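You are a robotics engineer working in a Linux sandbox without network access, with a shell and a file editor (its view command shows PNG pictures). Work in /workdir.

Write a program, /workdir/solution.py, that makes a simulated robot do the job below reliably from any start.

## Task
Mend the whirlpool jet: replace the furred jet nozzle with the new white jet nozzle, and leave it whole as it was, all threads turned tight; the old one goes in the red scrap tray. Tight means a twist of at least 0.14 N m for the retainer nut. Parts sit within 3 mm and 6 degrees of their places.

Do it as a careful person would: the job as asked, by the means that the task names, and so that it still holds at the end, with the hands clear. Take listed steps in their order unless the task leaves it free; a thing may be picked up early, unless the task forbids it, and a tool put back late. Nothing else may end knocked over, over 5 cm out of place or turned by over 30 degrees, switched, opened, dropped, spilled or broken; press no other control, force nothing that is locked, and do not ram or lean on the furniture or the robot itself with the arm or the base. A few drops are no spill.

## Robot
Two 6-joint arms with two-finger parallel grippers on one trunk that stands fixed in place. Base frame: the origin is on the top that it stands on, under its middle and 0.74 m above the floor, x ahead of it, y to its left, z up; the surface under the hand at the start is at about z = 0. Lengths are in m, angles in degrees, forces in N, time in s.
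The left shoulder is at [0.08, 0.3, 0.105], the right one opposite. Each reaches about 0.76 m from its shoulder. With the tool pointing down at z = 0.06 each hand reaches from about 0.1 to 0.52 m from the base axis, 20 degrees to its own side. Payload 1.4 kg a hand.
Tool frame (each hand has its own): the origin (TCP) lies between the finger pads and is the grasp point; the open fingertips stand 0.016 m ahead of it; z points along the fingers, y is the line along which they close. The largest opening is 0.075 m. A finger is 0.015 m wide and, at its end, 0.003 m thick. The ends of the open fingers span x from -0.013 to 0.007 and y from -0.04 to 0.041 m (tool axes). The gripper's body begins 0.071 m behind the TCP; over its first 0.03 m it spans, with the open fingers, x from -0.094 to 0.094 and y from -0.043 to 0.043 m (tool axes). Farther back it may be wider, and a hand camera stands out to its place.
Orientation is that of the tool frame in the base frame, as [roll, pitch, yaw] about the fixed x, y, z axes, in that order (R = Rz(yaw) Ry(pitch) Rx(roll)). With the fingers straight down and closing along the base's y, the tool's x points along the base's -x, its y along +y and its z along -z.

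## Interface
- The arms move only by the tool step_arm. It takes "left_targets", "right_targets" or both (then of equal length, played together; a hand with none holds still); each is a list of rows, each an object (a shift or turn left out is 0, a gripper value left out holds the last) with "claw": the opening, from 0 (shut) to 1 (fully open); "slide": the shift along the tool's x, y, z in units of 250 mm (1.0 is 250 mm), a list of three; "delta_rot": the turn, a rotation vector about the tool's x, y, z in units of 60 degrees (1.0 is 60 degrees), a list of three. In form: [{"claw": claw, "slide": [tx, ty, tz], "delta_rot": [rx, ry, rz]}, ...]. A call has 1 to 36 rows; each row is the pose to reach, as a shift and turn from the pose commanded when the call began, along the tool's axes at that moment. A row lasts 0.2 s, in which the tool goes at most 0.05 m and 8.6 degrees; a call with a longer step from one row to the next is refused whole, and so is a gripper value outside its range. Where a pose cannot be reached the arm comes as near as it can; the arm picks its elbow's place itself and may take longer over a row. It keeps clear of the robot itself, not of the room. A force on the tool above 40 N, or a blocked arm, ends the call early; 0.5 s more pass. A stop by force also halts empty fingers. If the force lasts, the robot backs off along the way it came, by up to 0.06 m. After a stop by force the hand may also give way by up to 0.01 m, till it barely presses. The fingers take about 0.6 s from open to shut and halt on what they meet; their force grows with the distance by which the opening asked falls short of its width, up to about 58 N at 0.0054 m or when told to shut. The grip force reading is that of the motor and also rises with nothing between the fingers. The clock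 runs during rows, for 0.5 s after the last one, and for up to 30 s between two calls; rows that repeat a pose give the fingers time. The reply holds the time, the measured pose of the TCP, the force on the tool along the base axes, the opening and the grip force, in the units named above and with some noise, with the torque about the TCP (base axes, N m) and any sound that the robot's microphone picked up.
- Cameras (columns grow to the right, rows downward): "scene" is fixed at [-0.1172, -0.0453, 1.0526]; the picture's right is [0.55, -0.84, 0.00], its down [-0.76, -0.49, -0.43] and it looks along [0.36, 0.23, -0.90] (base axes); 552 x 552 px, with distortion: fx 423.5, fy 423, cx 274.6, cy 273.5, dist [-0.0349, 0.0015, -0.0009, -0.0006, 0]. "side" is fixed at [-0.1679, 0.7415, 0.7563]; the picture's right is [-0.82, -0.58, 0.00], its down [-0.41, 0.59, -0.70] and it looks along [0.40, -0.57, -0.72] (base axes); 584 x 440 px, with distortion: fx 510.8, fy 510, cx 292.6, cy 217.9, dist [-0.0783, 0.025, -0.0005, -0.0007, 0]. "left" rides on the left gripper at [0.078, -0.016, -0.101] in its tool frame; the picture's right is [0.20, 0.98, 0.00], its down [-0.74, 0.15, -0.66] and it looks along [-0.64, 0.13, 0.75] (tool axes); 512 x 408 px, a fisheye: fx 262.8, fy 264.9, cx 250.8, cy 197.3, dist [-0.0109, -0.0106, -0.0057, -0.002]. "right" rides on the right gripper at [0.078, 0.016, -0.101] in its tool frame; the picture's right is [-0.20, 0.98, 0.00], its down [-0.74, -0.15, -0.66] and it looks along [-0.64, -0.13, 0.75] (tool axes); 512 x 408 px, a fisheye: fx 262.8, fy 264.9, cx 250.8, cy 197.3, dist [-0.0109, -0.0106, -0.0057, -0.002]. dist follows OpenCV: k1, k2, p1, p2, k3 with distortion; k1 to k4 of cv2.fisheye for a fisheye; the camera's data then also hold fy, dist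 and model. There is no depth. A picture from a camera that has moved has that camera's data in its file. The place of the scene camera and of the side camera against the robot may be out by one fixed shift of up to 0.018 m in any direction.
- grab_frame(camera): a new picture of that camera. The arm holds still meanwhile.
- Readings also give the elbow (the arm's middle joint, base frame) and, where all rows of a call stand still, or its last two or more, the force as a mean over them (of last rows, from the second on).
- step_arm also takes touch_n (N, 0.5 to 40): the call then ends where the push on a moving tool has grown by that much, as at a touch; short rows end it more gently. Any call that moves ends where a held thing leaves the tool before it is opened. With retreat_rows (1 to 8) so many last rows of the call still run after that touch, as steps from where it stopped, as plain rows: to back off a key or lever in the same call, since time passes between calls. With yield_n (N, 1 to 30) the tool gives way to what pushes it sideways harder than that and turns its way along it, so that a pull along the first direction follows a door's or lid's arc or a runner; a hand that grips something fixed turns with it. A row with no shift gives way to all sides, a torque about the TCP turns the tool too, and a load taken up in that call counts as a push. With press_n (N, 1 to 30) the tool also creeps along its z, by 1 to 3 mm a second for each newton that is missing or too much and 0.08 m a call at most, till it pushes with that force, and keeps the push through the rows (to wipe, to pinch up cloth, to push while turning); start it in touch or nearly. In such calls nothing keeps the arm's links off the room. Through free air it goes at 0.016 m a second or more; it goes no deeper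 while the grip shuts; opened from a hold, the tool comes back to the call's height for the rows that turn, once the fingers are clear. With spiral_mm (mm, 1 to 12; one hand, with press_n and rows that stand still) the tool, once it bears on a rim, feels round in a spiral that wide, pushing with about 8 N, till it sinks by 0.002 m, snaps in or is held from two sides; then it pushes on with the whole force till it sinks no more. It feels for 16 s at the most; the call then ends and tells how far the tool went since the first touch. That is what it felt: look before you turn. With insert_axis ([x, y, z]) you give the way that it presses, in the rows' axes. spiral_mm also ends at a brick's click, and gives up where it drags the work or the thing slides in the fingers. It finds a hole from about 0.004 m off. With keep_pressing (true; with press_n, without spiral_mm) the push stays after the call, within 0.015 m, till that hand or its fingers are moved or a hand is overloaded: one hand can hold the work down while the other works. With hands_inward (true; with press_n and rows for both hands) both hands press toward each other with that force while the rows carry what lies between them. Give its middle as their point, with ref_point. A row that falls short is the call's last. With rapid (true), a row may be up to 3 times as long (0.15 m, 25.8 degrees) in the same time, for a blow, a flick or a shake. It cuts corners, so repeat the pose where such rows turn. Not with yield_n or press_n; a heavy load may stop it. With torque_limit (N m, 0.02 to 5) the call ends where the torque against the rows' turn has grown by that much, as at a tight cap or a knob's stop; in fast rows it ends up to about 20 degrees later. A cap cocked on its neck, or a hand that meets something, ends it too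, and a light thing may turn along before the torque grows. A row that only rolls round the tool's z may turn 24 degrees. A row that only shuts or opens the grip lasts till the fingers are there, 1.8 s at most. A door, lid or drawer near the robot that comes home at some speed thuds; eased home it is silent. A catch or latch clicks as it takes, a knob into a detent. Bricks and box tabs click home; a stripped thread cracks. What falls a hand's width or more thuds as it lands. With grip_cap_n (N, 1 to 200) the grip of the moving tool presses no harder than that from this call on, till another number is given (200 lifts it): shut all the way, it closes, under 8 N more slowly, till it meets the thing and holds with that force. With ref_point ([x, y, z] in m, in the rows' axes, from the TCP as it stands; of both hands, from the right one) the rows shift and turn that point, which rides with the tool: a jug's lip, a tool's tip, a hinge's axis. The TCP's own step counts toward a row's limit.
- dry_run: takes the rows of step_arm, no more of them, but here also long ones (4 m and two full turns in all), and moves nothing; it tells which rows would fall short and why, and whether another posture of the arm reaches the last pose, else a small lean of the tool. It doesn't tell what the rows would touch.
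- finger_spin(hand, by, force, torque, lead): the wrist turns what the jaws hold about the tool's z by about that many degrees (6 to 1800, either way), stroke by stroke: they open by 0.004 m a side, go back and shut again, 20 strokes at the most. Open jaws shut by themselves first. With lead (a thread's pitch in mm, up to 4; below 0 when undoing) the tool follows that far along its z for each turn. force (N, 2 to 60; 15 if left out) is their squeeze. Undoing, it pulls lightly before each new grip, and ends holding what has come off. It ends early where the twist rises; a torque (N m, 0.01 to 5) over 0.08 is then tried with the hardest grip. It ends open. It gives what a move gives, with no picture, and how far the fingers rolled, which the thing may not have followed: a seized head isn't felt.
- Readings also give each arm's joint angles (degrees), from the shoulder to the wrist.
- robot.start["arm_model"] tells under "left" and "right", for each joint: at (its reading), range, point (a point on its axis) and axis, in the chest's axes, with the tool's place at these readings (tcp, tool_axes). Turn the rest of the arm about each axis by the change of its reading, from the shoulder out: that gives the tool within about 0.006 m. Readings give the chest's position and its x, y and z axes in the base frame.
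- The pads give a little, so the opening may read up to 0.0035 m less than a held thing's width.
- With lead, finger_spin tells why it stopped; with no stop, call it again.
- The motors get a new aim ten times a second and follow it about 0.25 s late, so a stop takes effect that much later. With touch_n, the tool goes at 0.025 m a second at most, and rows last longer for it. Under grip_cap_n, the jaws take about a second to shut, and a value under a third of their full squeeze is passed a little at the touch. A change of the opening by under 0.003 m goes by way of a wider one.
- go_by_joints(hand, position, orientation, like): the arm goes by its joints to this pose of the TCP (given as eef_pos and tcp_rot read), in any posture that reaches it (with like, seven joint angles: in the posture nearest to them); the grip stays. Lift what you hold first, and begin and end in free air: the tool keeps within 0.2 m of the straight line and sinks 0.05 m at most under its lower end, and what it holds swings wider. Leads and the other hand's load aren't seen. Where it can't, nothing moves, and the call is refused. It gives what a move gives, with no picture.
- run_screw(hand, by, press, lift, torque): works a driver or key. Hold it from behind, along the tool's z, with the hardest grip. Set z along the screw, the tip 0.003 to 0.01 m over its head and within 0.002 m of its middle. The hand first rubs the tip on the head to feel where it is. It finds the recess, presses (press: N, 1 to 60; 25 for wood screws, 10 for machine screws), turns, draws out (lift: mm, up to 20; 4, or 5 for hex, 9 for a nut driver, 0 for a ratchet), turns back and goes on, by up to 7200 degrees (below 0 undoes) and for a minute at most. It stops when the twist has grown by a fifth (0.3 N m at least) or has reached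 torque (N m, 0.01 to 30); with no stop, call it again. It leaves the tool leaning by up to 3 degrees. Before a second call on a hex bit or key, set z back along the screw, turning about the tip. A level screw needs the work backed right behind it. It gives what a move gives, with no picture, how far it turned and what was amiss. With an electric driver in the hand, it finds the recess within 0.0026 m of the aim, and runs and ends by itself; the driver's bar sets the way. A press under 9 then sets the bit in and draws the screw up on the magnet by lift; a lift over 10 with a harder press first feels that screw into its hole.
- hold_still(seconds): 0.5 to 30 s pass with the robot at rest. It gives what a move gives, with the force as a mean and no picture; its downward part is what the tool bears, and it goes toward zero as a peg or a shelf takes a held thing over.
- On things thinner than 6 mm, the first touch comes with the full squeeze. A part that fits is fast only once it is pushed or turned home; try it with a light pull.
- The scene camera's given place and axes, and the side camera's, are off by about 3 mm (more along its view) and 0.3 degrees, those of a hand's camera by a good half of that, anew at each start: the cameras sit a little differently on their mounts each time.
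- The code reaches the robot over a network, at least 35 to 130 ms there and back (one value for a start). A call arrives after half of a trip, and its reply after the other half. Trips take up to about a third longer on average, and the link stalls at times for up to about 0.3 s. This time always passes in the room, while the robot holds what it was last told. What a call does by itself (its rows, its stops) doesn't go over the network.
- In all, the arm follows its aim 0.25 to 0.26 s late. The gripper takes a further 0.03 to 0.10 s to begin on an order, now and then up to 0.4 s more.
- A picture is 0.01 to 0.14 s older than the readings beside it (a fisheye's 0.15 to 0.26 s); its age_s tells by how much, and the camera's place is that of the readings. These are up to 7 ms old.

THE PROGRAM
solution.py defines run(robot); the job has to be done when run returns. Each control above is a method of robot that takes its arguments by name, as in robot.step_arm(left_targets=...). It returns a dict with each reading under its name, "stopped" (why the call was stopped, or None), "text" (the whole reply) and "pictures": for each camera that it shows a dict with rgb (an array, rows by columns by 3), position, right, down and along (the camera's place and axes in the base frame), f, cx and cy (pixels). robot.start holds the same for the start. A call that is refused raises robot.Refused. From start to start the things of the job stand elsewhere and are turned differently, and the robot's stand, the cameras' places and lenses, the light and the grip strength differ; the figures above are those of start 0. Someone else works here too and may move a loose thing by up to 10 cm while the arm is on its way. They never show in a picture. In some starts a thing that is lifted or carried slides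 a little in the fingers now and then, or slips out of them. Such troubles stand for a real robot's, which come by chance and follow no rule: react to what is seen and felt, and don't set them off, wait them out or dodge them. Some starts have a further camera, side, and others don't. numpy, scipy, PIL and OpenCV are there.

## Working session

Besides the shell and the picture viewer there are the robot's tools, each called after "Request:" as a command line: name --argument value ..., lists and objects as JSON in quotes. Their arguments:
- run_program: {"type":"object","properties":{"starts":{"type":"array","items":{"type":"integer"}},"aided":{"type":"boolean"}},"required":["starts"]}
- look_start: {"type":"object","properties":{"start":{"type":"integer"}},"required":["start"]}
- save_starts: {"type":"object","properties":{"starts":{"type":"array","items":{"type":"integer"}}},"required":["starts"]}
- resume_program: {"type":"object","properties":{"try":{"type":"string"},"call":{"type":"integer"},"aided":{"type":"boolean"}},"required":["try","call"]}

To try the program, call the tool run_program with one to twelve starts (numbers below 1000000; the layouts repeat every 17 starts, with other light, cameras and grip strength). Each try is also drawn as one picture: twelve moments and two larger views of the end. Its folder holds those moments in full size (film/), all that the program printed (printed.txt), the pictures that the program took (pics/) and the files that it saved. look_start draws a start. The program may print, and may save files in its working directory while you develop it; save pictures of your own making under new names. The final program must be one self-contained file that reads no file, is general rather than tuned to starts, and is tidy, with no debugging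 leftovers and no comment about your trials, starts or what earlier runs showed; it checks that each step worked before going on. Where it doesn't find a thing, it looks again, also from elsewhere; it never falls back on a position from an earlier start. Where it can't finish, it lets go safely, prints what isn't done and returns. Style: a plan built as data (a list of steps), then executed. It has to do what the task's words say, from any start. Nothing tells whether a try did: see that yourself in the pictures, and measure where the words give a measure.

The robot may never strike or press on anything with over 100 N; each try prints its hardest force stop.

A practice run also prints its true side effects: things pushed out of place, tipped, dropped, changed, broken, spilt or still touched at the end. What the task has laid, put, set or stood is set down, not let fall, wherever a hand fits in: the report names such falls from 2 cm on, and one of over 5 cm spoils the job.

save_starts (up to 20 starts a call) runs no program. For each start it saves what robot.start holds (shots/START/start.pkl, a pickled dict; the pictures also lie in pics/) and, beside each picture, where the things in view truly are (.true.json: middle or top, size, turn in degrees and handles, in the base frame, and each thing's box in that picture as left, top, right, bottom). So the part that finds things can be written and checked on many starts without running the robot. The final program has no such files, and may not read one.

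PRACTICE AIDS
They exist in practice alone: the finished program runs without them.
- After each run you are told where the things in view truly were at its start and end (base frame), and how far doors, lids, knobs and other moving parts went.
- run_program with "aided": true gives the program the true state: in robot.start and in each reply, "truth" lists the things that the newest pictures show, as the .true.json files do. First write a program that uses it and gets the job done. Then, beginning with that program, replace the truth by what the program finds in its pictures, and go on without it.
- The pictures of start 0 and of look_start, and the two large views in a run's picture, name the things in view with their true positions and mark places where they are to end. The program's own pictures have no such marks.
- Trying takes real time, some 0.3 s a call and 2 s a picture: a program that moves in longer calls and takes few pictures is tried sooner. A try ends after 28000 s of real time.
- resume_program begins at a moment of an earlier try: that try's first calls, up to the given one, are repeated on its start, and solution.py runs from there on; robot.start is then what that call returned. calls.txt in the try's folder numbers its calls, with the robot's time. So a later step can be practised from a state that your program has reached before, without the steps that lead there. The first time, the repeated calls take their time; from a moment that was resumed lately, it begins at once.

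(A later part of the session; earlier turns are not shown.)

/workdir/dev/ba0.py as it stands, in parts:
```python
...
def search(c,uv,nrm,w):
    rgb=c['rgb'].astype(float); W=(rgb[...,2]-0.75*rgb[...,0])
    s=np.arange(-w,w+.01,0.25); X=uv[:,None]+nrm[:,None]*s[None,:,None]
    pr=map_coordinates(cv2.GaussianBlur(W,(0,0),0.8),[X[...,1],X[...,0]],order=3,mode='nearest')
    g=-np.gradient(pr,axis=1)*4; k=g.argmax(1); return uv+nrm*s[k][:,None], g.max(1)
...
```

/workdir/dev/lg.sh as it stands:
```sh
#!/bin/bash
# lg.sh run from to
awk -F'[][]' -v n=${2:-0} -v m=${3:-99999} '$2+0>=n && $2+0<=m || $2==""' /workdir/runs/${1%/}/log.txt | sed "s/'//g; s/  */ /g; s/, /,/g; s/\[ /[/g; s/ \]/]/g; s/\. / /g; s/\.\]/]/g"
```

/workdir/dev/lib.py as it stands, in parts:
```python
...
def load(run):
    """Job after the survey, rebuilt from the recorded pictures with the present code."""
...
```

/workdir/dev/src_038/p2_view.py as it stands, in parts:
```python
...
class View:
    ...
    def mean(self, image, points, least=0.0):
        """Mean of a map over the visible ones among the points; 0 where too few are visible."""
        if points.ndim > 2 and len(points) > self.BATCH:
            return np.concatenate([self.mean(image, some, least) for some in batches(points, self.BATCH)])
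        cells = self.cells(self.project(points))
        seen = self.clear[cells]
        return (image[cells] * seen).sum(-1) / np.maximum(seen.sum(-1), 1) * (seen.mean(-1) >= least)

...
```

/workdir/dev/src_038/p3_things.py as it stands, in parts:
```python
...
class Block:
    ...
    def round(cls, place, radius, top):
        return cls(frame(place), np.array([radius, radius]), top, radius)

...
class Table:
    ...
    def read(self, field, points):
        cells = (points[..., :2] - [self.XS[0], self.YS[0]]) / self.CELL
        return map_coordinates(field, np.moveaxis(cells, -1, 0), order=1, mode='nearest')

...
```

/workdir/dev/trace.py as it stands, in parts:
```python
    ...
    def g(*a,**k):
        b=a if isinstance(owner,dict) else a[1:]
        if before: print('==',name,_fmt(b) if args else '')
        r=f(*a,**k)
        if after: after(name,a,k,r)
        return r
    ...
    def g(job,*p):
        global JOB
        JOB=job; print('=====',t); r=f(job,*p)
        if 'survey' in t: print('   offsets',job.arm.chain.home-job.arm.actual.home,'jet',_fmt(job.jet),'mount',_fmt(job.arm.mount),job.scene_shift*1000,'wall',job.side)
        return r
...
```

```bash
cd /workdir && dev/lg.sh 038_start68 195 300 | cut -c1-200
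```

```text
[195] mv t234 n6 <[230 287.9 90.7] z[-0.1 -0.9] y-88> lag [-0.2 0.4 -2.2 1.6 0.2 -0.1] F [-1.3 -3.9 -11.5] Tz -0.05 w 47.1 
[196] mv t235 n2 <[230.5 288 90.4] z[0.2 -0.9] y-87> lag [-0.4 0.8 -0.3 0.2 0.2 -0.4] F [4.8 -2.3 -0.6] Tz -0.09 w 47.1 
[197] mv t237 n3 <[230.8 287.9 90.3] z[0.2 -0.9] y-87> lag [-0.4 0.7 -0.3 0.3 0.2 -0.4] F [-0 0 0.1] Tz -0.01 w 68.0 
[200] mv t244 n30 <[230.1 286.9 89.6] z[0.1 -0.3] y80> lag [-0.4 0.1 0.7 0.4 0.4 -1.1] F [4.4 0.1 2.2] Tz -0.05 w 68.0 
[201] mv t246 n5 <[230.4 286.5 89.7] z[0.2 -0.3] y80> lag [-0.5 0.1 0.7 0.5 0.4 -1.1] F [4.2 0 2] Tz 0.03 w 48.0 
[204] mv t255 n34 <[230.6 290.2 90.1] z[-0 -0.2] y-88> lag [-0.1 0.2 0.4 0.4 0.1 -0.7] F [3.1 -0.7 1.4] Tz 0.02 w 47.9 
[206] mv t256 n6 <[229.8 290.1 90.4] z[-0.2 -0.3] y-88> lag [-0.4 0.5 -2.4 1.7 0.2 -0.1] F [-4.5 -4.8 -11.4] Tz -0.01 w 47.9 
[207] mv t257 n2 <[230.5 290.4 90.2] z[-0 -0.4] y-88> lag [-0.3 0.6 -0.2 0.2 0.3 -0.1] F [3.1 -3.3 -3] Tz -0.11 w 47.9 
[208] mv t259 n3 <[230.8 290.3 90] z[-0 -0.4] y-88> lag [-0.3 0.5 -0.2 0.3 0.3 0.1] F [0.1 -0.2 0.1] Tz 0.02 w 68.1 
[211] mv t267 n30 <[229.2 288.5 90.3] z[-0.3 -0.4] y80> lag [-0.1 0.2 0.6 0.2 0.3 -0.4] F [3.1 -0.3 2.1] Tz -0.01 w 68.1 
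[213] mv t268 n5 <[229.3 288.9 90.7] z[-0.1 -0.1] y80> lag [0.1 1.5 -1.1 -0 0.8 -0.6] F [-2.8 3.3 -3.4] Tz -0.06 w 68.1 
[214] mv t271 n5 <[230.9 288.5 90.3] z[0.2 -0.1] y81> lag [0 1.3 -1.1 0.4 0.7 -0.9] F [-2.6 3.5 -1.2] Tz -0.10 w 47.9 
[217] mv t279 n34 <[230.1 288.3 91.2] z[-0.3 -0.5] y-88> lag [-0.1 0.3 0.4 0 0.6 -1.4] F [4.9 -1.5 1.9] Tz 0.07 w 47.8 
[219] mv t281 n6 <[229.9 288.2 95.6] z[-0.6 -0.6] y-87> lag [-0.3 0.5 -1.5 0.6 0.3 -0.7] F [0.8 -0.7 -3.7] Tz -0.08 w 47.8 
[220] mv t282 n2 <[230.6 288.4 96] z[-0.4 -0.6] y-87> lag [-0.3 0.8 -0.1 0 0.3 -0.4] F [1.7 -0.8 0.2] Tz -0.08 w 47.8 
[221] mv t283 n3 <[230.7 288.4 96] z[-0.4 -0.6] y-86> lag [-0.3 0.8 -0.1 0 0.3 -0.6] F [2 -0.5 1.2] Tz -0.07 w 67.8 
[224] mv t290 n30 <[230.9 286.9 93] z[0.1 -0.3] y80> lag [-0.2 0.1 0.9 0.2 0.5 -0.7] F [4 0.5 1.9] Tz -0.04 w 67.8 
[225] mv t293 n5 <[230.7 287 92.4] z[-0 -0.3] y80> lag [-0.2 0 0.8 0.3 0.5 -0.8] F [4.2 -0.2 2.1] Tz 0.06 w 47.9 
[227] mv t297 n34 <[260.5 278.1 92.6] z[7.2 -2.8] y164> lag [-17.8 -9.3 7.9 10 1.8 89.2] F [1.4 -0.5 0.7] Tz 0.01 w 0.8 [stopped in row 16 (left hand): the held thing left the tool; the commanded pose
[227] unscrew the retainer nut: the retainer nut slipped out of the fingers
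[228] mv t298 n2 <[261 279 92.7] z[7.3 -3] y163> lag [-0.2 0.7 -0.1 -0 0.4 1.4] F [-0.2 0.1 0.3] Tz 0.09 w 0.0 
[230] mv t300 n8 <[258 280.4 133.6] z[5.7 -2.9] y162> lag [-0.3 0.6 -0.8 -0.8 0.3 1.4] F [-4.5 0.3 -3.8] Tz 0.04 w 0.0 
[230] ===== unscrew the retainer nut
[233] mv t304 n16 <[231.8 290.3 131.3] z[0.5 0.1] y77> lag [0.5 0.2 0.1 0.7 0.4 2.8] F [3.9 -0.3 2.7] Tz -0.06 w 68.5 
[235] mv t306 n5 <[230.6 288.1 106.2] z[1.3 -0.4] y82> lag [0.1 0.3 0.1 0.9 -0.5 -1.4] F [3.3 0.7 2.3] Tz -0.03 w 68.5 
[236] look W[115 183 18]/-78/0 N[230 287 80]/-17/0 R[254 133 17]/-119/0 F[230 287 83]/-90/0 T[152 442 13]/-107/0
[236] jet <[230.1 286.7 56.2] z[-0.1 0.3] y-0> held 
[236] fit_part (retainer nut) -> (<[230.2 285.6 69.4] z[-0.1 -0.4] y-6>,0.722)
[236] see_fitted (retainer nut) -> (7.19,0.0901,0.713)
[238] mv t308 n7 <[225 290.8 88.3] z[-1.5 0.6] y78> lag [0.4 1 -0 -1.1 -0 0.6] F [-0.2 0.6 2.7] Tz 0.00 w 68.5 
[240] mv t310 n5 <[230.8 287.8 92.8] z[0.2 0.1] y80> lag [0.4 -0 -0.6 -0.5 0 -0.1] F [0.1 1.4 -3.1] Tz -0.01 w 68.5 
[242] mv t311 n5 <[230.5 287.9 92.5] z[0.2 -0.2] y80> lag [0.1 0.7 0 -0.1 -0.5 -0.1] F [0.9 -0.6 0.8] Tz -0.01 w 68.5 
[244] mv t313 n5 <[229.6 287.9 92] z[0 0] y80> lag [0.3 0.7 0.7 -0.2 -0.1 -0.2] F [2.7 -0.4 2.1] Tz 0.03 w 68.5 
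[245] mv t315 n5 <[230.7 287.3 91.8] z[0.2 -0] y80> lag [0.2 0.6 0.7 0.1 -0.1 -0.2] F [2.3 0.2 2.4] Tz -0.04 w 47.9 
[247] mv t319 n34 <[260.2 278.1 93] z[7.3 -2.3] y164> lag [-17.6 -9.3 8.2 9.8 1.4 88.5] F [0.1 0.7 -0.3] Tz 0.07 w 2.0 [stopped in row 16 (left hand): the held thing left the tool; the commanded pose 
[247] unscrew the retainer nut: the retainer nut slipped out of the fingers
[248] mv t320 n2 <[260.7 278.2 92.9] z[7.3 -2.5] y163> lag [-0.2 0.6 -0.1 0 0.2 1.2] F [-1.2 -0.1 -1] Tz 0.10 w 0.0 
[250] mv t322 n8 <[255.2 278.9 133.3] z[5.7 -2.5] y161> lag [-0.3 0.8 -1.1 -0.9 0.3 1.3] F [-3.8 1.4 -3.2] Tz -0.02 w 0.0 
[250] ===== unscrew the retainer nut
[253] mv t326 n16 <[233.8 287.3 132] z[-0 0.1] y76> lag [0.3 -0.4 0.7 0.6 0.3 2.3] F [3.8 0.7 3.1] Tz -0.04 w 67.6 
[255] mv t328 n5 <[231.6 287.6 108] z[0.2 -0.1] y80> lag [0.7 -0.4 0.9 -0.1 0.1 -0.4] F [2.9 0.3 2.1] Tz -0.06 w 67.6 
[256] look W[115 183 18]/-78/0 N[230 287 80]/-18/0 R[254 133 17]/-119/0 F[230 287 83]/-90/0 T[152 442 13]/-107/0
[256] jet <[230.5 286.9 56] z[-0.3 0.4] y-0> held 
[256] fit_part (retainer nut) -> (<[230.6 285.8 69.3] z[0 -0.3] y-6>,0.731)
[256] see_fitted (retainer nut) -> (7.46,0.175,0.781)
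[258] mv t330 n7 <[230.7 289.6 90.1] z[0.2 -0.1] y79> lag [0.4 -0.2 0.4 -0.1 -0.1 0.1] F [2.9 -3 2.4] Tz 0.07 w 67.6 
[260] mv t332 n5 <[230 288.1 90.5] z[0.2 -0.1] y79> lag [0.6 0.3 -1.1 0.5 -0 0.4] F [-0.7 2.5 -2.6] Tz -0.03 w 67.6 
[262] mv t333 n5 <[230.4 288 91.4] z[0.6 -0.2] y79> lag [0.6 -0.3 -0.2 0 -0.1 -0.1] F [2.7 0.7 -0] Tz 0.03 w 67.6 
[263] mv t336 n5 <[231.1 286.9 91.3] z[0.7 -0.2] y79> lag [0.4 -0.4 -0.1 0.2 -0.1 -0.1] F [3 0.8 0.2] Tz 0.12 w 48.2 
[265] mv t340 n34 <[260.6 278 90.7] z[6.9 -2.4] y164> lag [-17.2 -10 8.1 10.1 1.5 89] F [1.6 1.1 0.2] Tz 0.05 w 1.7 [stopped in row 16 (left hand): the held thing left the tool; the commanded pose is 
[265] unscrew the retainer nut: the retainer nut slipped out of the fingers
[266] mv t341 n2 <[260.9 276.9 90.6] z[6.9 -2.6] y162> lag [-0.2 0.3 -0.1 -0 0.1 1.2] F [-0.2 0.9 0.5] Tz 0.05 w 0.0 
[268] mv t343 n8 <[256.5 277.3 134.7] z[5.4 -2.5] y160> lag [-0.2 0.6 -0.9 -0.9 0.1 1.9] F [-4.5 2.3 -4.1] Tz 0.00 w 0.0 
[268] ===== unscrew the retainer nut
[271] mv t347 n16 <[233.1 287.3 133.4] z[0.3 -0.4] y76> lag [0.7 -0.2 0.4 0.6 0.4 3.2] F [3.7 0.3 2.6] Tz -0.04 w 68.3 
[273] mv t349 n6 <[230.6 286.1 106.7] z[0.6 -0.6] y81> lag [0.3 -0.3 0.4 0.3 0 -1.1] F [3.5 0.3 2.1] Tz 0.00 w 68.3 
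[274] look W[115 183 18]/-78/0 N[230 287 80]/-19/0 R[254 133 17]/-119/0 F[230 287 83]/-90/0 T[152 442 13]/-107/0
[274] jet <[230.5 286.9 56.1] z[-0.1 0.2] y-0> held 
[274] fit_part (retainer nut) -> (<[230.5 285.7 69.4] z[0.1 -0.4] y-6>,0.737)
[274] see_fitted (retainer nut) -> (7.27,0.00611,0.649)
[276] mv t351 n7 <[228.2 288.2 91.6] z[-0.4 -0.3] y79> lag [-0.1 0.9 0.5 -0.9 -0.1 -0] F [-0.5 -0.8 2.8] Tz 0.03 w 68.3 
[278] mv t353 n5 <[229.5 287.1 92.9] z[-0.1 -0.3] y79> lag [0.3 0.3 -0.7 -1 -0 0] F [-2.6 0.8 -3.1] Tz 0.03 w 68.3 
[280] mv t354 n5 <[228.5 288.1 90.6] z[-0.3 -0.3] y79> lag [0 0.3 0.4 -0.9 0 0.1] F [1.5 -1.5 2.5] Tz 0.02 w 68.3 
[282] mv t356 n5 <[230.2 287.4 91.3] z[-0.5 -0.2] y79> lag [0.5 0.5 -0.9 -0.4 0 0.3] F [-3.9 0.7 -2.8] Tz 0.03 w 68.3 
[283] mv t358 n5 <[231 286.5 91.2] z[-0.5 -0.1] y79> lag [0.2 0.3 -0.8 -0.3 -0.1 0.3] F [-2.1 0.7 -1.2] Tz -0.01 w 47.8 
[286] mv t367 n34 <[230.3 290.5 91] z[-0.5 0.1] y-89> lag [0.3 -0.6 0.5 0.1 -0.5 0] F [4.3 -1.4 1.8] Tz 0.09 w 47.8 
[288] mv t368 n6 <[230.2 290.5 95.6] z[-0.7 0.1] y-89> lag [0.1 0 -1.3 0.6 -0.1 0] F [-2 -0.9 -3.6] Tz 0.05 w 47.8 
[290] mv t372 n14 <[228.1 288.5 131.3] z[-0 -0] y-90> lag [0.5 -0.3 -1.2 -0 -0.8 0.2] F [0.2 -0.2 -3.9] Tz 0.05 w 47.8 
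[290] ===== put the retainer nut aside
[294] mv t374 n5 <[226.2 288 146] z[-0.6 -0] y-90> lag [0.1 0.6 -1.2 -0 -0.2 -0.1] F [-2.9 -0.2 -3.7] Tz 0.06 w 47.8 
[296] mv t379 n20 <[317.2 433 146.7] z[0.2 -0.2] y174> lag [-0.2 0.6 -0.8 -0.3 -0.9 1.1] F [-6.2 -3.5 -4] Tz -0.07 w 47.8 
[298] mv t382 n8 <[317.7 431.8 50.3] z[0.8 0.1] y177> lag [0.2 0.9 0.1 0.6 -0.2 -0.6] F [0.2 -0.5 1.9] Tz -0.04 w 47.8 
[299] look W[115 183 18]/-78/0 N[316 429 39]/79/0 R[254 133 17]/-119/0 F[230 287 83]/-90/0 T[152 442 13]/-107/0
[299] fit_part (retainer nut) -> (<[318 432.4 28.1] z[-0.5 -0.9] y-3>,0.627)
[299] in_hand <[0 0.6 22.3] z[-0.3 -0.7] y179>
```

```bash
cd /workdir && dev/lg.sh 038_start68 505 545 | cut -c1-190; echo; dev/lg.sh 038_start76 305 365 | cut -c1-190
```

```text
[506] mv t571 n5 <[326 419.8 21.4] z[0.1 0.1] y113> lag [0.2 0.1 -0.9 -0.5 -0.4 1.8] F [-3.2 0.1 -1.9] Tz 0.03 w 67.7 
[508] mv t572 n5 <[327.2 419.5 21.9] z[0.2 0.1] y113> lag [0.2 0.8 -0.7 -0.5 -0.4 1.5] F [-6.3 -0.2 -0.8] Tz -0.03 w 67.7 
[510] mv t574 n5 <[327.4 418.2 21.7] z[0.2 0.1] y113> lag [-0 0 0.9 -0.4 -0.4 0.8] F [1.2 1.3 1.2] Tz 0.01 w 67.7 
[511] mv t577 n5 <[327.1 418.1 21.5] z[0.1 0.1] y113> lag [-0 -0 0.9 -0.5 -0.4 0.8] F [1 1.1 1.3] Tz 0.01 w 46.9 
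[513] mv t579 n8 <[325.4 417.8 49.7] z[-0.4 0] y113> lag [-0.2 -1.1 -1.1 -0.1 -0.4 0.8] F [-0.6 0.1 -4] Tz 0.04 w 46.9 
[514] look S[230 287 61]/-90/0 W[230 287 83]/-68/0 N[323 418 38]/98/1 R[254 133 17]/-119/0 F[167 433 22]/-105/0 T[152 443 13]/-107/0
[514] fit_part (retainer nut) -> (<[324.9 417.4 28.4] z[0.8 -0.5] y-67>,0.782)
[514] in_hand <[0.7 0.2 21.4] z[-0.7 0.2] y179>
[517] mv t580 n9 <[325.1 417.8 52.5] z[-0.6 -0.1] y113> lag [-0 -1.6 -21.1 22.4 -0.4 0.9] F [1.9 0.7 1.2] Tz -0.01 w 31.8 [stopped in row 1 (left hand): the held thing left the tool; the com
[517] screw the retainer nut on tight: the retainer nut slipped out of the fingers
[518] mv t581 n2 <[327.6 419.2 52.2] z[0.2 0.1] y113> lag [-0.1 -0.1 -0.1 0.4 -0.4 0.5] F [2 1 -0.1] Tz -0.04 w 7.8 
[520] mv t584 n11 <[327.2 419.5 129.9] z[0.2 0.1] y114> lag [-0.1 0.8 -2 1.1 -0.4 0.5] F [-4.4 -1.7 -3.3] Tz -0.03 w 0.0 
[520] ===== screw the retainer nut on tight
[522] mv t586 n6 <[327.4 419.3 152.1] z[0.6 0.2] y114> lag [-0.2 0.9 -0.5 -0.2 -0.3 0.4] F [-5 -1.6 -3.3] Tz 0.00 w 0.0 
[525] mv t590 n16 <[230.6 287.5 153.6] z[0.7 -0.2] y177> lag [0.5 -0.4 0.9 0.1 -0.2 -0.4] F [4.6 0.7 3] Tz 0.03 w 0.0 
[527] mv t592 n6 <[234.6 290.5 120.3] z[0.6 -0.2] y174> lag [0.6 0.6 1.2 -0.3 -0.4 1.8] F [0.1 -0.4 2.3] Tz 0.09 w 0.0 
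[528] look S[230 287 61]/-90/0 W[230 287 83]/-68/0 N[330 412 11]/94/0 R[254 133 17]/-119/0 F[167 433 22]/-105/0 T[152 443 13]/-107/0
[528] jet <[230.7 287.9 55.6] z[0 0.3] y0> held 
[528] fit_part (white nozzle) -> (<[232.3 287.7 61.8] z[0.5 -0.5] y-5>,0.585)
[528] see_fitted (white nozzle) -> (0.434,0.355,0.924)
[528] sits (white nozzle) -> True
[529] plan_grip (retainer nut) -> (<[324.8 418.5 0] z[0 0] y-67>,<[0 0 20.5] z[0 0] y180>)
[533] mv t594 n5 <[236.1 290.7 129.3] z[1.1 -0.3] y174> lag [0.1 0 -0.6 0.1 -0.4 0.8] F [-2.3 -1.1 -3.3] Tz -0.01 w 75.2 
[535] mv t599 n17 <[326 419 130] z[0.6 0.2] y103> lag [-0.4 1 -0.6 -0.7 -0.4 0.5] F [-4.6 -2.2 -2.6] Tz -0.07 w 75.2 
[537] mv t600 n6 <[327.3 417.9 85.2] z[0.8 0.2] y103> lag [-0.3 1 0.6 0.1 -0.3 0.4] F [0.8 0.5 2.3] Tz -0.06 w 75.2 
[538] look S[230 287 61]/-90/0 W[230 287 83]/-68/0 N[330 412 11]/94/0 R[254 133 17]/-119/0 F[167 433 22]/-105/0 T[152 443 13]/-107/0
[538] fit_part (retainer nut) -> (<[331.7 413.1 -0.3] z[0 0.1] y-0>,0.706)
[538] confirm (retainer nut) -> True
[539] plan_grip (retainer nut) -> (<[331.7 413.1 -0.3] z[0 0] y42>,<[0 0 20.5] z[0 0] y180>)
[542] mv t606 n21 <[331.2 411.4 87.8] z[-0.2 -0.2] y-137> lag [-0.4 0.9 -0.4 -0.7 -0.2 -0.3] F [-6.5 -3.7 -2.3] Tz 0.10 w 67.9 
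[544] mv t608 n7 <[332.5 414.2 46.6] z[0.8 0.3] y-139> lag [-0.2 1.4 0.5 -0 -0.4 1.5] F [0.1 -0.3 2.9] Tz 0.09 w 67.9 
[545] look S[230 287 61]/-90/0 W[230 287 83]/-68/0 N[330 412 11]/94/0 R[254 133 17]/-119/0 F[167 433 22]/-105/0 T[152 443 13]/-107/0
[545] fit_part (retainer nut) -> (<[331.1 416.6 -0.5] z[-0.1 -0.7] y-0>,0.705)

[307] mv t369 n12 <[326.1 142.5 146.1] z[2.6 -1.7] y152> lag [1.6 0.6 -0.5 -0.7 0.8 0.7] F [-6 4.4 -3.8] Tz -0.04 w 74.9 
[309] mv t372 n7 <[330.2 139.3 86.9] z[0.7 -0.7] y152> lag [1.3 0.5 1.2 -0.4 0.5 -0.1] F [1.7 0.5 2.6] Tz -0.01 w 74.9 
[310] look S[230 287 61]/-90/0 W[230 287 83]/-22/0 N[324 143 11]/-138/0 R[180 136 17]/-131/0 F[224 437 22]/-110/0
[310] fit_part (retainer nut) -> (<[325.8 138.1 -0.9] z[0.1 0] y-0>,0.815)
[310] confirm (retainer nut) -> True
[311] plan_grip (retainer nut) -> (<[325.8 138.1 -0.9] z[0 0] y-29>,<[0 0 20.5] z[0 0] y180>)
[314] mv t374 n5 <[327.9 137 88.6] z[0.4 -0.5] y151> lag [1.1 0.4 -0.5 -0.1 0.7 0.1] F [-6.6 5.4 -2.8] Tz -0.08 w 67.5 
[316] mv t376 n7 <[329.4 136.7 47.2] z[0.7 -0.7] y151> lag [0.8 0.6 1.2 -0.3 0.5 -0] F [0.7 -0 2.1] Tz -0.02 w 67.5 
[317] look S[230 287 61]/-90/0 W[230 287 83]/-22/0 N[371 93 11]/-138/0 R[180 136 17]/-131/0 F[224 437 22]/-110/0
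[318] plan_grip (retainer nut) -> (<[325.8 138.1 -0.9] z[0 0] y-29>,<[0 0 20.5] z[0 0] y180>)
[322] mv t380 n6 <[328.9 137.4 85.1] z[0.3 -0.5] y151> lag [0.8 -1.3 -0.4 -0.7 0.6 -0.2] F [0.1 0.2 -2.9] Tz 0.01 w 74.5 
[324] mv t381 n5 <[327 137.6 84.4] z[0 -0.3] y151> lag [1.1 -1.2 0.9 0 0.7 0.1] F [7.7 -3.4 1.4] Tz -0.03 w 74.5 
[325] look S[230 287 61]/-90/0 W[230 287 83]/-22/0 N[371 93 11]/-138/0 R[180 136 17]/-131/0 F[224 437 22]/-110/0
[325] fit_part (retainer nut) -> (<[372.6 87.8 -0.7] z[0.2 0.3] y-0>,0.857)
[326] plan_grip (retainer nut) -> (<[372.6 87.8 -0.7] z[0 0] y-92>,<[0 0 20.5] z[0 0] y180>)
[330] mv t387 n13 <[374.5 87.8 89.9] z[0.5 -0.6] y87> lag [1.2 1.1 -0.5 -0.2 0.7 0.6] F [-8.1 6.7 -3.4] Tz -0.06 w 74.5 
[331] look S[230 287 61]/-90/0 W[230 287 83]/-22/0 N[371 93 11]/-138/0 R[180 136 17]/-131/0 F[224 437 22]/-110/0
[331] fit_part (retainer nut) -> (<[373.4 87.9 -0.6] z[-0 0.2] y0>,0.756)
[331] confirm (retainer nut) -> True
[332] plan_grip (retainer nut) -> (<[373.4 87.9 -0.6] z[0 0] y-92>,<[0 0 20.5] z[0 0] y180>)
[335] mv t389 n5 <[373.6 87 94.8] z[0.4 -0.5] y89> lag [1.1 0.7 -0.1 -0.4 0.7 -0.8] F [-8.1 7.1 -3.3] Tz -0.08 w 67.7 
[337] mv t392 n8 <[376.1 86.9 49.2] z[0.7 -0.7] y88> lag [0.9 1 1.1 -0.5 0.5 -0.5] F [1.1 -0.8 2.8] Tz 0.10 w 67.7 
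[338] look S[230 287 61]/-90/0 W[230 287 83]/-22/0 N[371 93 11]/-138/0 R[180 136 17]/-131/0 F[224 437 22]/-110/0
[338] fit_part (retainer nut) -> (<[373.7 88.6 -0.4] z[-0.1 -0.3] y-0>,0.79)
[340] mv t394 n5 <[375.2 88 48.8] z[0.4 -0.5] y88> lag [0.9 1 0.4 -0.1 0.5 -0.2] F [-4.2 2.9 0.4] Tz 0.04 w 67.7 
[342] mv t395 n5 <[375.2 88.1 48.6] z[0.4 -0.5] y88> lag [0.9 1.1 1.1 -0.5 0.5 -0] F [-0.9 0.7 2] Tz -0.02 w 67.7 
[344] mv t398 n9 <[374 88.3 20.9] z[-0 -0.3] y88> lag [0.8 1 1 -0.8 0.6 -0] F [1.2 -0.9 2.7] Tz -0.02 w 67.7 
[345] mv t400 n5 <[373.5 88.2 20.8] z[-0 -0.2] y88> lag [0.7 1 1 -0.8 0.5 -0] F [-0.9 0.8 2.3] Tz -0.03 w 47.1 
[347] mv t403 n8 <[373 89.2 48.5] z[-0.5 0.1] y88> lag [0.9 -1.4 -0.5 -0.5 0.5 0] F [-0.1 -0.1 -3.3] Tz -0.01 w 13.7 [stopped in row 8 (left hand): the held thing left the tool; the commande
[347] screw the retainer nut on tight: the retainer nut slipped out of the fingers
[348] mv t404 n2 <[371.6 86.9 48.2] z[-0.4 0.1] y88> lag [0.4 0.1 0.1 -0.3 0.5 -0.1] F [1.6 -0.1 0.3] Tz 0.01 w 0.1 
[350] mv t407 n12 <[369.1 82.8 130.2] z[4.3 -3.6] y87> lag [0.1 -1.2 -1.4 0.4 0.6 0] F [-0.5 2 -4] Tz -0.07 w 0.1 
[350] ===== screw the retainer nut on tight
[352] mv t409 n6 <[370.2 77.3 150.1] z[6.6 -5.6] y86> lag [0.3 -1.1 -0.4 0.6 0.6 0.1] F [1.4 -0.1 -2.6] Tz 0.05 w 0.1 
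[355] mv t414 n17 <[230.1 280.2 152.7] z[2.3 -0.2] y176> lag [-0.4 -0.2 1.1 -0.2 0.6 -0.2] F [4.2 -1.4 3] Tz 0.00 w 0.1 
[357] mv t416 n6 <[232.1 285.6 117.6] z[-0.5 0] y175> lag [0.7 0.2 1 -0.6 0.5 0.5] F [2.6 -2.1 5.1] Tz 0.05 w 0.1 
[358] look S[230 287 61]/-90/0 W[230 287 83]/-22/0 N[373 94 11]/-138/0 R[180 136 17]/-131/0 F[224 437 22]/-110/0 T[225 439 13]/-74/0
[358] jet <[230.1 284.6 55.4] z[-0.1 0.3] y-0> held 
[358] fit_part (white nozzle) -> (<[230.2 284.6 63.6] z[-0.4 0.3] y-4>,0.503)
[358] see_fitted (white nozzle) -> (-0.549,0.00599,0.297)
[358] sits (white nozzle) -> True
[359] plan_grip (retainer nut) -> (<[372.8 89.8 0] z[0 0] y8>,<[0 0 20.5] z[0 0] y180>)
[363] mv t420 n5 <[229.7 287.8 133.7] z[-0.9 0.3] y176> lag [1.1 0 -0.6 -0.6 0.3 -0.2] F [-2.3 -1.8 -3.4] Tz 0.03 w 75.2 
[365] mv t423 n14 <[371.8 91 133.5] z[6.2 -3.1] y-170> lag [1.2 1.1 -0.9 -0.6 0.4 -0.4] F [-8.3 4.9 -4.2] Tz 0.01 w 75.2 
```

```bash
cd /workdir && dev/lg.sh 038_start68 655 765 | grep -v "fit_part\|in_hand" | sed 's/W\[[^]]*\][^ ]* //; s/F\[[^]]*\][^ ]* //; s/T\[[^]]*\][^ ]*//; s/S\[[^]]*\][^ ]* //' | cut -c1-150; dev/lg.sh 038_start68 655 700 | grep "fit_part\|in_hand" | head -12
```

```text
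[655] mv t776 n5 <[230.5 288.6 85.9] z[0.4 0.1] y-91> lag [0.3 -1.6 0.7 -0.6 0.5 0.2] F [4.2 -0.5 2] Tz 0.01 w 48.0 
[658] mv t785 n34 <[228.6 290.3 84.7] z[0.1 0] y136> lag [7.8 -9 6.3 1.5 -0.1 -48.6] F [-1.3 1.7 0.1] Tz -0.28 w 48.1 [stopped in row 5 (left hand): t
[660] mv t789 n30 <[230.5 287.8 84.9] z[0.8 -0] y128> lag [3.5 -3.7 2.2 1 -0.2 -18.3] F [0.8 0.7 -1] Tz 0.08 w 47.0 [stopped in row 15 (left hand): th
[662] mv t791 n5 <[230.9 287.7 84.9] z[0.2 0.2] y128> lag [0.5 0.7 -1 -0 -0.2 -1.1] F [-5 3 -2] Tz 0.13 w 47.0 
[664] mv t792 n5 <[230.6 287.6 85] z[1.1 0] y127> lag [0.7 -1.3 0.5 -0.2 -0.1 -2.2] F [7.2 2.5 0.4] Tz 0.39 w 47.0 
[666] mv t794 n5 <[230.5 287.7 84.9] z[0.2 0.4] y127> lag [0.8 0.4 -0.8 -0 -0.2 -3.1] F [-5.9 3.2 -3.4] Tz 0.44 w 47.0 
[666] tighten () -> True
[667] mv t795 n2 <[230.6 287.8 85] z[0.4 0.5] y127> lag [0.2 -0.4 -0.3 -0.6 -0.2 0.5] F [-0.9 1 -2.2] Tz -0.05 w 47.0 
[668] mv t796 n3 <[230.5 287.8 85] z[0.4 0.5] y127> lag [0.2 -0.4 -0.3 -0.6 -0.2 0.3] F [-0.1 1 -1.4] Tz -0.07 w 68.0 
[670] mv t798 n7 <[233.2 287.1 117] z[1.7 0.2] y128> lag [0.2 -1 -0.9 0.3 -0.1 0.4] F [0.3 0.9 -3.5] Tz -0.06 w 68.0 
[671] look N[230 287 74]/142/0 R[254 133 17]/-119/0 
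[671] jet <[230.9 287.4 56.5] z[0.1 0.3] y-0> held 
[671] see_fitted (retainer nut) -> (0.693,0.224,0.924)
[671] sits (retainer nut) -> True
[671] ===== snap the trim ring on
[672] plan_grip (trim ring) -> (<[253.4 131.2 0.2] z[0 0] y-42>,<[0 0 26] z[0 0] y180>)
[676] mv t803 n11 <[253.5 129.1 117.2] z[0.1 -0.5] y140> lag [0.6 0.9 -1 -0.4 -0.4 -0.2] F [-4.4 4.7 -2.5] Tz 0.10 w 75.0 
[678] mv t805 n6 <[258 128.8 84.5] z[0.7 -0.9] y138> lag [0.3 0.7 0.8 -0.2 -0.1 1.3] F [-0.2 -0 2.4] Tz 0.09 w 75.0 
[679] look N[230 287 74]/142/0 R[254 133 17]/-119/0 F[167 433 22]/-105/0
[679] confirm (trim ring) -> True
[680] plan_grip (trim ring) -> (<[254.1 131.2 -0.2] z[0 0] y-41>,<[0 0 26] z[0 0] y180>)
[683] mv t807 n5 <[252.5 130.6 85.3] z[-0.2 -0] y139> lag [0.3 -0.3 0.7 -0.5 0.2 0.7] F [1.9 -0.1 1.2] Tz -0.04 w 75.0 
[685] mv t809 n6 <[252.7 131.2 59.6] z[-0.1 -0.2] y139> lag [-0.2 1 0.3 -1.1 0 -0.1] F [-0 -0.2 2.6] Tz 0.05 w 75.0 
[686] look N[230 287 74]/142/0 R[254 133 17]/-119/0 F[167 433 22]/-105/0
[688] mv t812 n10 <[253.6 131.3 26.1] z[-0.1 -0.1] y139> lag [-0.2 0.9 0.6 -1.3 -0 0.6] F [-0.8 -0.1 2.5] Tz -0.08 w 75.0 
[689] mv t814 n5 <[253.6 131.4 25.9] z[-0.1 -0] y139> lag [-0.2 0.9 0.5 -1.2 -0.1 0.5] F [0.1 -0.2 2.8] Tz -0.07 w 54.9 
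[691] mv t816 n8 <[253.1 131.7 57.1] z[-0.2 0.1] y139> lag [0.1 -1.3 -0.9 -0.7 0 0.7] F [-0.4 0.4 -3.8] Tz -0.03 w 54.9 
[692] look N[230 287 74]/142/0 R[253 132 48]/-119/0 F[167 433 22]/-105/0
[695] mv t819 n9 <[253.6 131.7 157.2] z[-0.7 0.5] y139> lag [0.3 0.3 -0.5 -1 0 0.7] F [-4.5 4.2 -3.9] Tz 0.03 w 54.9 
[697] mv t822 n11 <[236.3 286.3 162.3] z[1.8 0] y175> lag [-0.5 -2 2.3 -1.4 -0.3 0.2] F [4.2 -1.7 3.1] Tz 0.03 w 54.9 
[699] mv t824 n5 <[228 288.5 139.9] z[0.4 0.3] y176> lag [-0.1 -1.2 0.1 -1.4 -0.1 0.5] F [4.5 -1.7 2.6] Tz -0.02 w 54.9 
[700] look N[230 287 74]/142/0 R[228 287 131]/-82/1 
[700] jet <[230.8 289.5 56.2] z[-0.1 0.7] y0> held <[-2.4 -1.4 58] z[0.6 -0.8] y-5>
[702] mv t826 n10 <[226.6 292 120.6] z[0.1 0] y176> lag [-0 -1.4 0.1 -1.7 -1 0.2] F [4.3 -2.1 2.6] Tz 0.07 w 54.9 
[703] look N[230 287 74]/142/0 R[226 291 112]/-82/0 
[703] jet <[231.1 288.9 55.8] z[-0.5 0.9] y0> held <[-4 2.8 38.8] z[1.3 -0.7] y-5>
[705] mv t829 n6 <[226.4 290.1 115.7] z[0.4 -0.4] y176> lag [0.2 -1.4 0.2 -1.7 -1 0.5] F [4.7 0.1 2.5] Tz -0.03 w 54.9 
[706] look N[230 287 74]/142/0 R[226 289 107]/-82/1 
[706] jet <[231.1 288 55.7] z[-0.5 1] y-0> held <[-4 1.4 34] z[1 -0.3] y-5>
[708] mv t831 n6 <[228 290.1 111.7] z[0.7 -0.3] y176> lag [0.6 -0.4 0.1 -1.6 -0.3 0.6] F [1.3 1.5 2.5] Tz 0.00 w 54.9 
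[709] look N[230 287 74]/142/0 R[227 289 103]/-82/1 
[709] jet <[230.9 288.4 55.8] z[-0.5 0.8] y-0> held <[-2.4 1.3 30.1] z[0.6 -0.3] y-5>
[711] mv t834 n8 <[226.9 289.8 120.6] z[0.4 -0.3] y175> lag [0.6 -0.4 -1.5 -0.7 -0.1 0.7] F [-3.6 1.5 -3.9] Tz 0.02 w 54.9 
[712] look N[230 287 74]/142/0 R[227 289 112]/-82/1 
[712] jet <[230.4 288.5 56.4] z[-0.3 1.2] y-0> held <[-3.2 0.4 38.8] z[0.7 -0.7] y-5>
[714] mv t836 n6 <[229.4 289.8 116.4] z[1 -0.7] y176> lag [-0.2 -0.4 0.1 -1.2 -1.1 0.6] F [0.3 -1.4 2.5] Tz -0.02 w 54.9 
[715] look N[230 287 74]/142/0 R[229 288 108]/-82/1 
[715] jet <[231 289 55.8] z[-0.4 1.3] y0> held <[-0.9 -0.2 34.9] z[0.2 -0.4] y-5>
[717] mv t838 n6 <[228.6 290.6 112.1] z[0.7 -0.8] y176> lag [-0.2 -0.5 0.1 -1.5 -1.1 0.6] F [0.9 -1.3 2.6] Tz 0.02 w 54.9 
[718] look N[230 287 74]/142/0 R[228 289 104]/-82/1 
[718] jet <[231.1 288.7 55.9] z[-0.3 1.2] y0> held <[-2.1 0.9 30.5] z[0.5 -0.1] y-5>
[720] mv t840 n8 <[229.3 289.9 121.4] z[0.8 -0.6] y176> lag [0.2 -0.4 -1.4 -0.5 -0.5 0.6] F [-4.2 1.8 -3.7] Tz -0.03 w 54.9 
[721] look N[230 287 74]/142/0 R[229 289 113]/-82/1 
[721] jet <[230.6 288.3 56] z[-0.3 1.1] y-0> held <[-0.8 0.4 39.9] z[0.4 -0.2] y-5>
[723] mv t843 n6 <[230.3 289.9 117.6] z[1.2 -0.7] y176> lag [0.5 -1.4 0.3 -1.4 -0.3 0.7] F [4.7 0.4 2.4] Tz 0.02 w 54.9 
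[724] look N[230 287 74]/142/0 R[230 289 109]/-82/2 
[724] jet <[231.2 288.3 56] z[-0.5 1.1] y-0> held <[0 0.4 36] z[0.1 -0.2] y-5>
[726] mv t845 n6 <[230.5 289.8 113] z[1.2 -0.7] y176> lag [0.6 -0.5 0.3 -1.4 -0.3 0.7] F [1.1 0.3 2.6] Tz 0.03 w 54.9 
[727] look N[230 287 74]/142/0 R[230 289 105]/-82/2 
[727] jet <[231.2 288.2 56] z[-0.6 0.9] y-0> held <[0.4 0.6 31.7] z[0.3 -0] y-5>
[729] mv t847 n7 <[230.1 289.4 110] z[1.7 -0.6] y176> lag [0.6 -1.1 0.4 -1.6 -0.5 0.7] F [4.7 1.8 4.6] Tz 0.02 w 54.9 
[731] mv t849 n7 <[230.1 289.1 108.9] z[1.5 -0.3] y175> lag [0.5 0.9 1.3 -2.6 -0.5 0.4] F [1.9 3.2 12.4] Tz 0.02 w 54.9 
[731] lower () -> 0.0241
[733] mv t853 n16 <[230.5 289.7 109.1] z[1.3 -0.5] y176> lag [0.3 0.9 -0.6 -2.4 -0.5 0.8] F [-3.8 0.3 3.6] Tz 0.05 w 54.9 
[735] mv t857 n16 <[231.2 289.7 109.3] z[0.9 -0.1] y175> lag [0.2 0.5 -0.4 -2.7 -0.7 0.6] F [-4.9 -0.2 3.4] Tz 0.07 w 54.9 
[737] mv t861 n16 <[230.5 289.6 109.6] z[0.6 -0.1] y175> lag [0.2 0.7 -0.5 -3 -0.8 0.6] F [-5.1 0.3 3.5] Tz 0.06 w 54.9 
[739] mv t865 n16 <[229.4 289.9 109.3] z[0.4 0.5] y175> lag [-0.1 0.9 -0.7 -3.2 -1.4 0.3] F [-5.5 0.3 5.4] Tz 0.03 w 54.9 
[739] rub () -> False
[741] mv t867 n9 <[229.2 289.2 121.5] z[1.3 -0.7] y176> lag [-0.1 -1.4 -1.5 -0.3 -1 0.6] F [-0.6 -1.3 -4.1] Tz 0.02 w 54.9 
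[742] look N[230 287 74]/142/0 R[229 288 113]/-81/1 
[742] jet <[230.8 288.7 56.1] z[-0.4 1.4] y0> held <[-0.6 -0.9 40.7] z[-0.1 -0.2] y-5>
[744] mv t869 n6 <[229.7 290.3 112.7] z[0 -0.5] y175> lag [0.1 -0.2 -0 -1.2 -0.4 0.4] F [1.2 -0.7 2.5] Tz 0.06 w 54.9 
[745] look N[230 287 74]/142/0 R[229 289 104]/-82/1 
[745] jet <[231.1 289.2 55.5] z[-0.4 1.1] y0> held <[-1.1 0.2 32.2] z[1.2 -0.1] y-6>
[747] mv t872 n5 <[228.8 290.1 113.5] z[2.1 -0.6] y175> lag [0.2 -0.1 -0.2 -1.2 -0.3 0.6] F [4.3 -0.4 2.2] Tz 0.01 w 54.9 
[748] look N[230 287 74]/142/0 R[228 289 105]/-82/2 
[748] jet <[231.2 288.9 56] z[-0.5 1.2] y-0> held <[-1.2 0.2 33] z[-0.8 -0.1] y-6>
[750] mv t874 n7 <[229.1 290.4 117.2] z[-0.4 -0.4] y175> lag [0.3 -0.5 -1.6 -0.5 -0.3 0.7] F [-3.9 0.2 -3.8] Tz 0.02 w 54.9 
[751] look N[230 287 74]/142/0 R[229 289 109]/-82/1 
[751] jet <[230.3 289.3 55.9] z[-0.2 1.2] y0> held <[-1.3 0.1 36.6] z[1.4 -0.3] y-6>
[753] mv t876 n5 <[230.3 290.1 119.1] z[2.2 -0.5] y175> lag [0 -0.3 0.1 -1.2 -0.4 0.6] F [3.7 -0.2 2.2] Tz 0.00 w 54.9 
[754] look N[230 287 74]/142/0 R[230 289 111]/-82/2 
[754] jet <[231.1 288.9 56] z[-0.5 1.1] y0> held <[0.2 0 38.3] z[-0.9 -0.1] y-6>
[756] mv t878 n7 <[231.5 290.2 109.7] z[0.4 -0.4] y175> lag [0.3 -0.3 0.1 -1.1 -0.3 0.7] F [-0.1 -0.7 2.7] Tz 0.02 w 54.9 
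[757] look N[230 287 74]/142/0 R[231 288 102]/-82/1 
[757] jet <[230.8 289.3 55.9] z[-0.3 0.9] y0> held <[0.8 0.4 29.5] z[0.6 0.1] y-6>
[759] mv t881 n7 <[230.3 289.4 110.3] z[2.4 -0.5] y176> lag [0.3 0.1 0.4 -1.6 -0.4 1.4] F [4.8 0.6 4.7] Tz -0.06 w 54.9 
[759] lower () -> 0.0269
[761] mv t884 n16 <[229.7 289.6 109.4] z[0.9 -0.4] y176> lag [0.1 1.2 -1.3 -1.5 -0.3 0.3] F [-5.3 -0.8 -0.1] Tz 0.05 w 54.9 
[763] mv t888 n16 <[229 290 109.6] z[0.6 -0] y176> lag [0.1 1.2 -1.3 -2.3 -0.6 0.2] F [-5.5 0.2 -0.6] Tz 0.08 w 54.9 
[765] mv t892 n16 <[228.4 288.9 109.6] z[0.4 0.3] y175> lag [-0.2 1.3 -1.4 -2.6 -0.6 0.3] F [-5.6 -1.5 -0.8] Tz 0.04 w 54.9 
[671] fit_part (retainer nut) -> (<[231.6 286.5 63] z[0.1 -0.6] y-6>,0.625)
[679] fit_part (trim ring) -> (<[254.1 131.2 -0.2] z[1.3 0.5] y-0>,0.593)
[686] fit_part (trim ring) -> (<[254.1 131 -0.2] z[1.1 0.3] y-0>,0.573)
[692] fit_part (trim ring) -> (<[253 131.3 31.4] z[1 -0.4] y-42>,0.788)
[692] in_hand <[0.1 0.1 25.7] z[-0.8 0.3] y-179>
[700] fit_part (trim ring) -> (<[228.7 288.9 113.8] z[0 -0.2] y-5>,0.741)
[700] in_hand <[0.1 0.1 25.7] z[-0.8 0.3] y-179>
```

```bash
cd /workdir && cat > /tmp/t.py <<'E'
import re,glob,numpy as np,pickle
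rows=[]
for d in sorted(glob.glob('runs/03[2-8]_start*')):
    try: L=open(d+'/log.txt').read().split('\n')
    except: continue
    s=int(d.split('start')[1]); step=None; R=J=held=None; res=[]; errs=[]; ff=None; tl=[]
    for l in L:
        if '=====' in l: step=l
        if 'find_fingers' in l and '->' in l and 'None' not in l: ff=l.split('->')[1].strip()
        if step and 'snap' in step:
            m=re.search(r' R\[\s*(\d+)\s+(-?\d+)\s+(\d+)\]/-?\d+/(\d+)',l)
            if m: R=np.array(list(map(float,m.groups())))
            m=re.search(r'jet <\[(.*?)\] z\[(.*?)\].*held <\[(.*?)\] z\[(.*?)\]',l)
            if m:
                J,Jt,held,ht=(np.array(g.split(),float) for g in m.groups())
                jt={0:(230,287),1:(280,137),2:(280,337),3:(230,187)}[0 if s%17 in (0,2,5,8,13) else 2 if s%17 in (6,11) else 3 if s%17 in (9,12) else 1]
                if held[2]<42: errs.append(np.r_[R[:2]-jt-held[:2],R[2]-17-56-held[2]]); tl.append(Jt)
            if ' lower ' in l:
                v=float(l.split('->')[1])*1000
                if held is not None and held[2]<42: res.append('%.0f'%v); held=None
    if errs: print(d[5:],'L%2d'%(s%17),'err',np.mean(errs,0).round(1),'jet tilt',np.mean(tl,0).round(1),'ff',ff,'|',' '.join(res))
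E
python3 /tmp/t.py; python3 - <<'E'
import pickle
c=pickle.load(open('/workdir/runs/038_start68/calls.pkl','rb'))
print([t for t in c[727][2]['truth'] if 'ring' in t['name'] or 'nut' in t['name']])
E
```

```text
033_start59 L 8 err [ 0.   0.9 -0.4] jet tilt [-0.7  0.8] ff [-0.9 -1.7  3. ] | 
036_start60 L 9 err [0.2 0.7 0.2] jet tilt [0.2 0.3] ff [-0.2 -1.2 -2.2] | -3
036_start61 L10 err [ 0.3  0.3 -0.1] jet tilt [0.1 0.3] ff [ 3.2  0.  -2.9] | 24
036_start62 L11 err [ 0.2 -0.6 -0.2] jet tilt [-0.1 -0. ] ff [ 3.  -1.1 -0.6] | 24
036_start63 L12 err [-2.3  1.7 -0.1] jet tilt [0.1 0.3] ff [ 0.6 -1.3 -0.8] | -2
036_start65 L14 err [ 0.5  0.1 -0.6] jet tilt [0.1 0.2] ff [-0.8  0.8  2.3] | -3
036_start66 L15 err [ 0.1  0.7 -0.6] jet tilt [-0.1  0.4] ff [0.4 0.2 1.7] | -2
036_start67 L16 err [ 0.5  0.2 -0.7] jet tilt [0.1 0.3] ff [ 1.6 -2.5 -2.8] | 26
037_start62 L11 err [ 0.1  0.2 -0.1] jet tilt [ 0.  -0.1] ff [ 3.  -1.1 -0.6] | -3
037_start64 L13 err [ 0.   0.9 -0.4] jet tilt [-0.3  0.8] ff [ 2.1 -1.7 -0.3] | -3
037_start69 L 1 err [ 0.2  0.4 -0.5] jet tilt [-0.2  0.4] ff [-1.5 -0.2  2.8] | -3
037_start72 L 4 err [0.2 0.6 0.1] jet tilt [-0.   0.2] ff [-0.5 -1.4 -0. ] | 25 -3
037_start73 L 5 err [0.1 1.5 0.2] jet tilt [-0.4  1.2] ff [-0.2 -0.5  2.1] | -2
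037_start74 L 6 err [-0.1 -0.  -0.1] jet tilt [-0.2  0.1] ff [-1.1 -0.   2.6] | -1
037_start75 L 7 err [0.3 0.3 0.1] jet tilt [-0.1  0. ] ff [0.3 1.8 1.9] | -3
038_start68 L 0 err [-0.2  1.4 -0. ] jet tilt [-0.4  1.2] ff [ 0.  -1.5 -0.1] | 24 27 26 25 24 26 25 24 25
038_start76 L 8 err [ 0.2  1.3 -0.4] jet tilt [-0.6  1.4] ff [ 0.3 -0.4 -1.4] | 23 27 26
038_start77 L 9 err [ 0.1  0.3 -0.4] jet tilt [0.3 0.1] ff [ 0.1 -1.3 -1.1] | -3
038_start78 L10 err [-0.1  0.2 -0.5] jet tilt [-0.1  0.2] ff [ 1.4 -1.5 -0.7] | -2
038_start79 L11 err [ 0.4 -0.6 -0.1] jet tilt [ 0.1 -0.1] ff [-1.5  0.   4.1] | -3
038_start81 L13 err [-0.   0.9  0.1] jet tilt [-0.1  0.6] ff [-0.8 -0.3  4.8] | 25 24 24
038_start82 L14 err [-0.   0.1  0. ] jet tilt [-0.2  0.2] ff [-0.2 -0.2 -0.4] | -4
[{'name': 'seat ring', 'centre': [0.23, 0.287, 0.061], 'size': [0.026, 0.026, 0.009], 'yaw': -90.0, 'tilt': 0, 'foot_top_z': [0.056, 0.065]}, {'name': 'retainer nut', 'centre': [0.23, 0.287, 0.074], 'size': [0.049, 0.049, 0.021], 'yaw': 142.0, 'tilt': 0, 'foot_top_z': [0.064, 0.085]}, {'name': 'chrome trim ring', 'centre': [0.23, 0.289, 0.105], 'size': [0.064, 0.064, 0.034], 'yaw': -82.0, 'tilt': 2, 'foot_top_z': [0.087, 0.123]}]
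```

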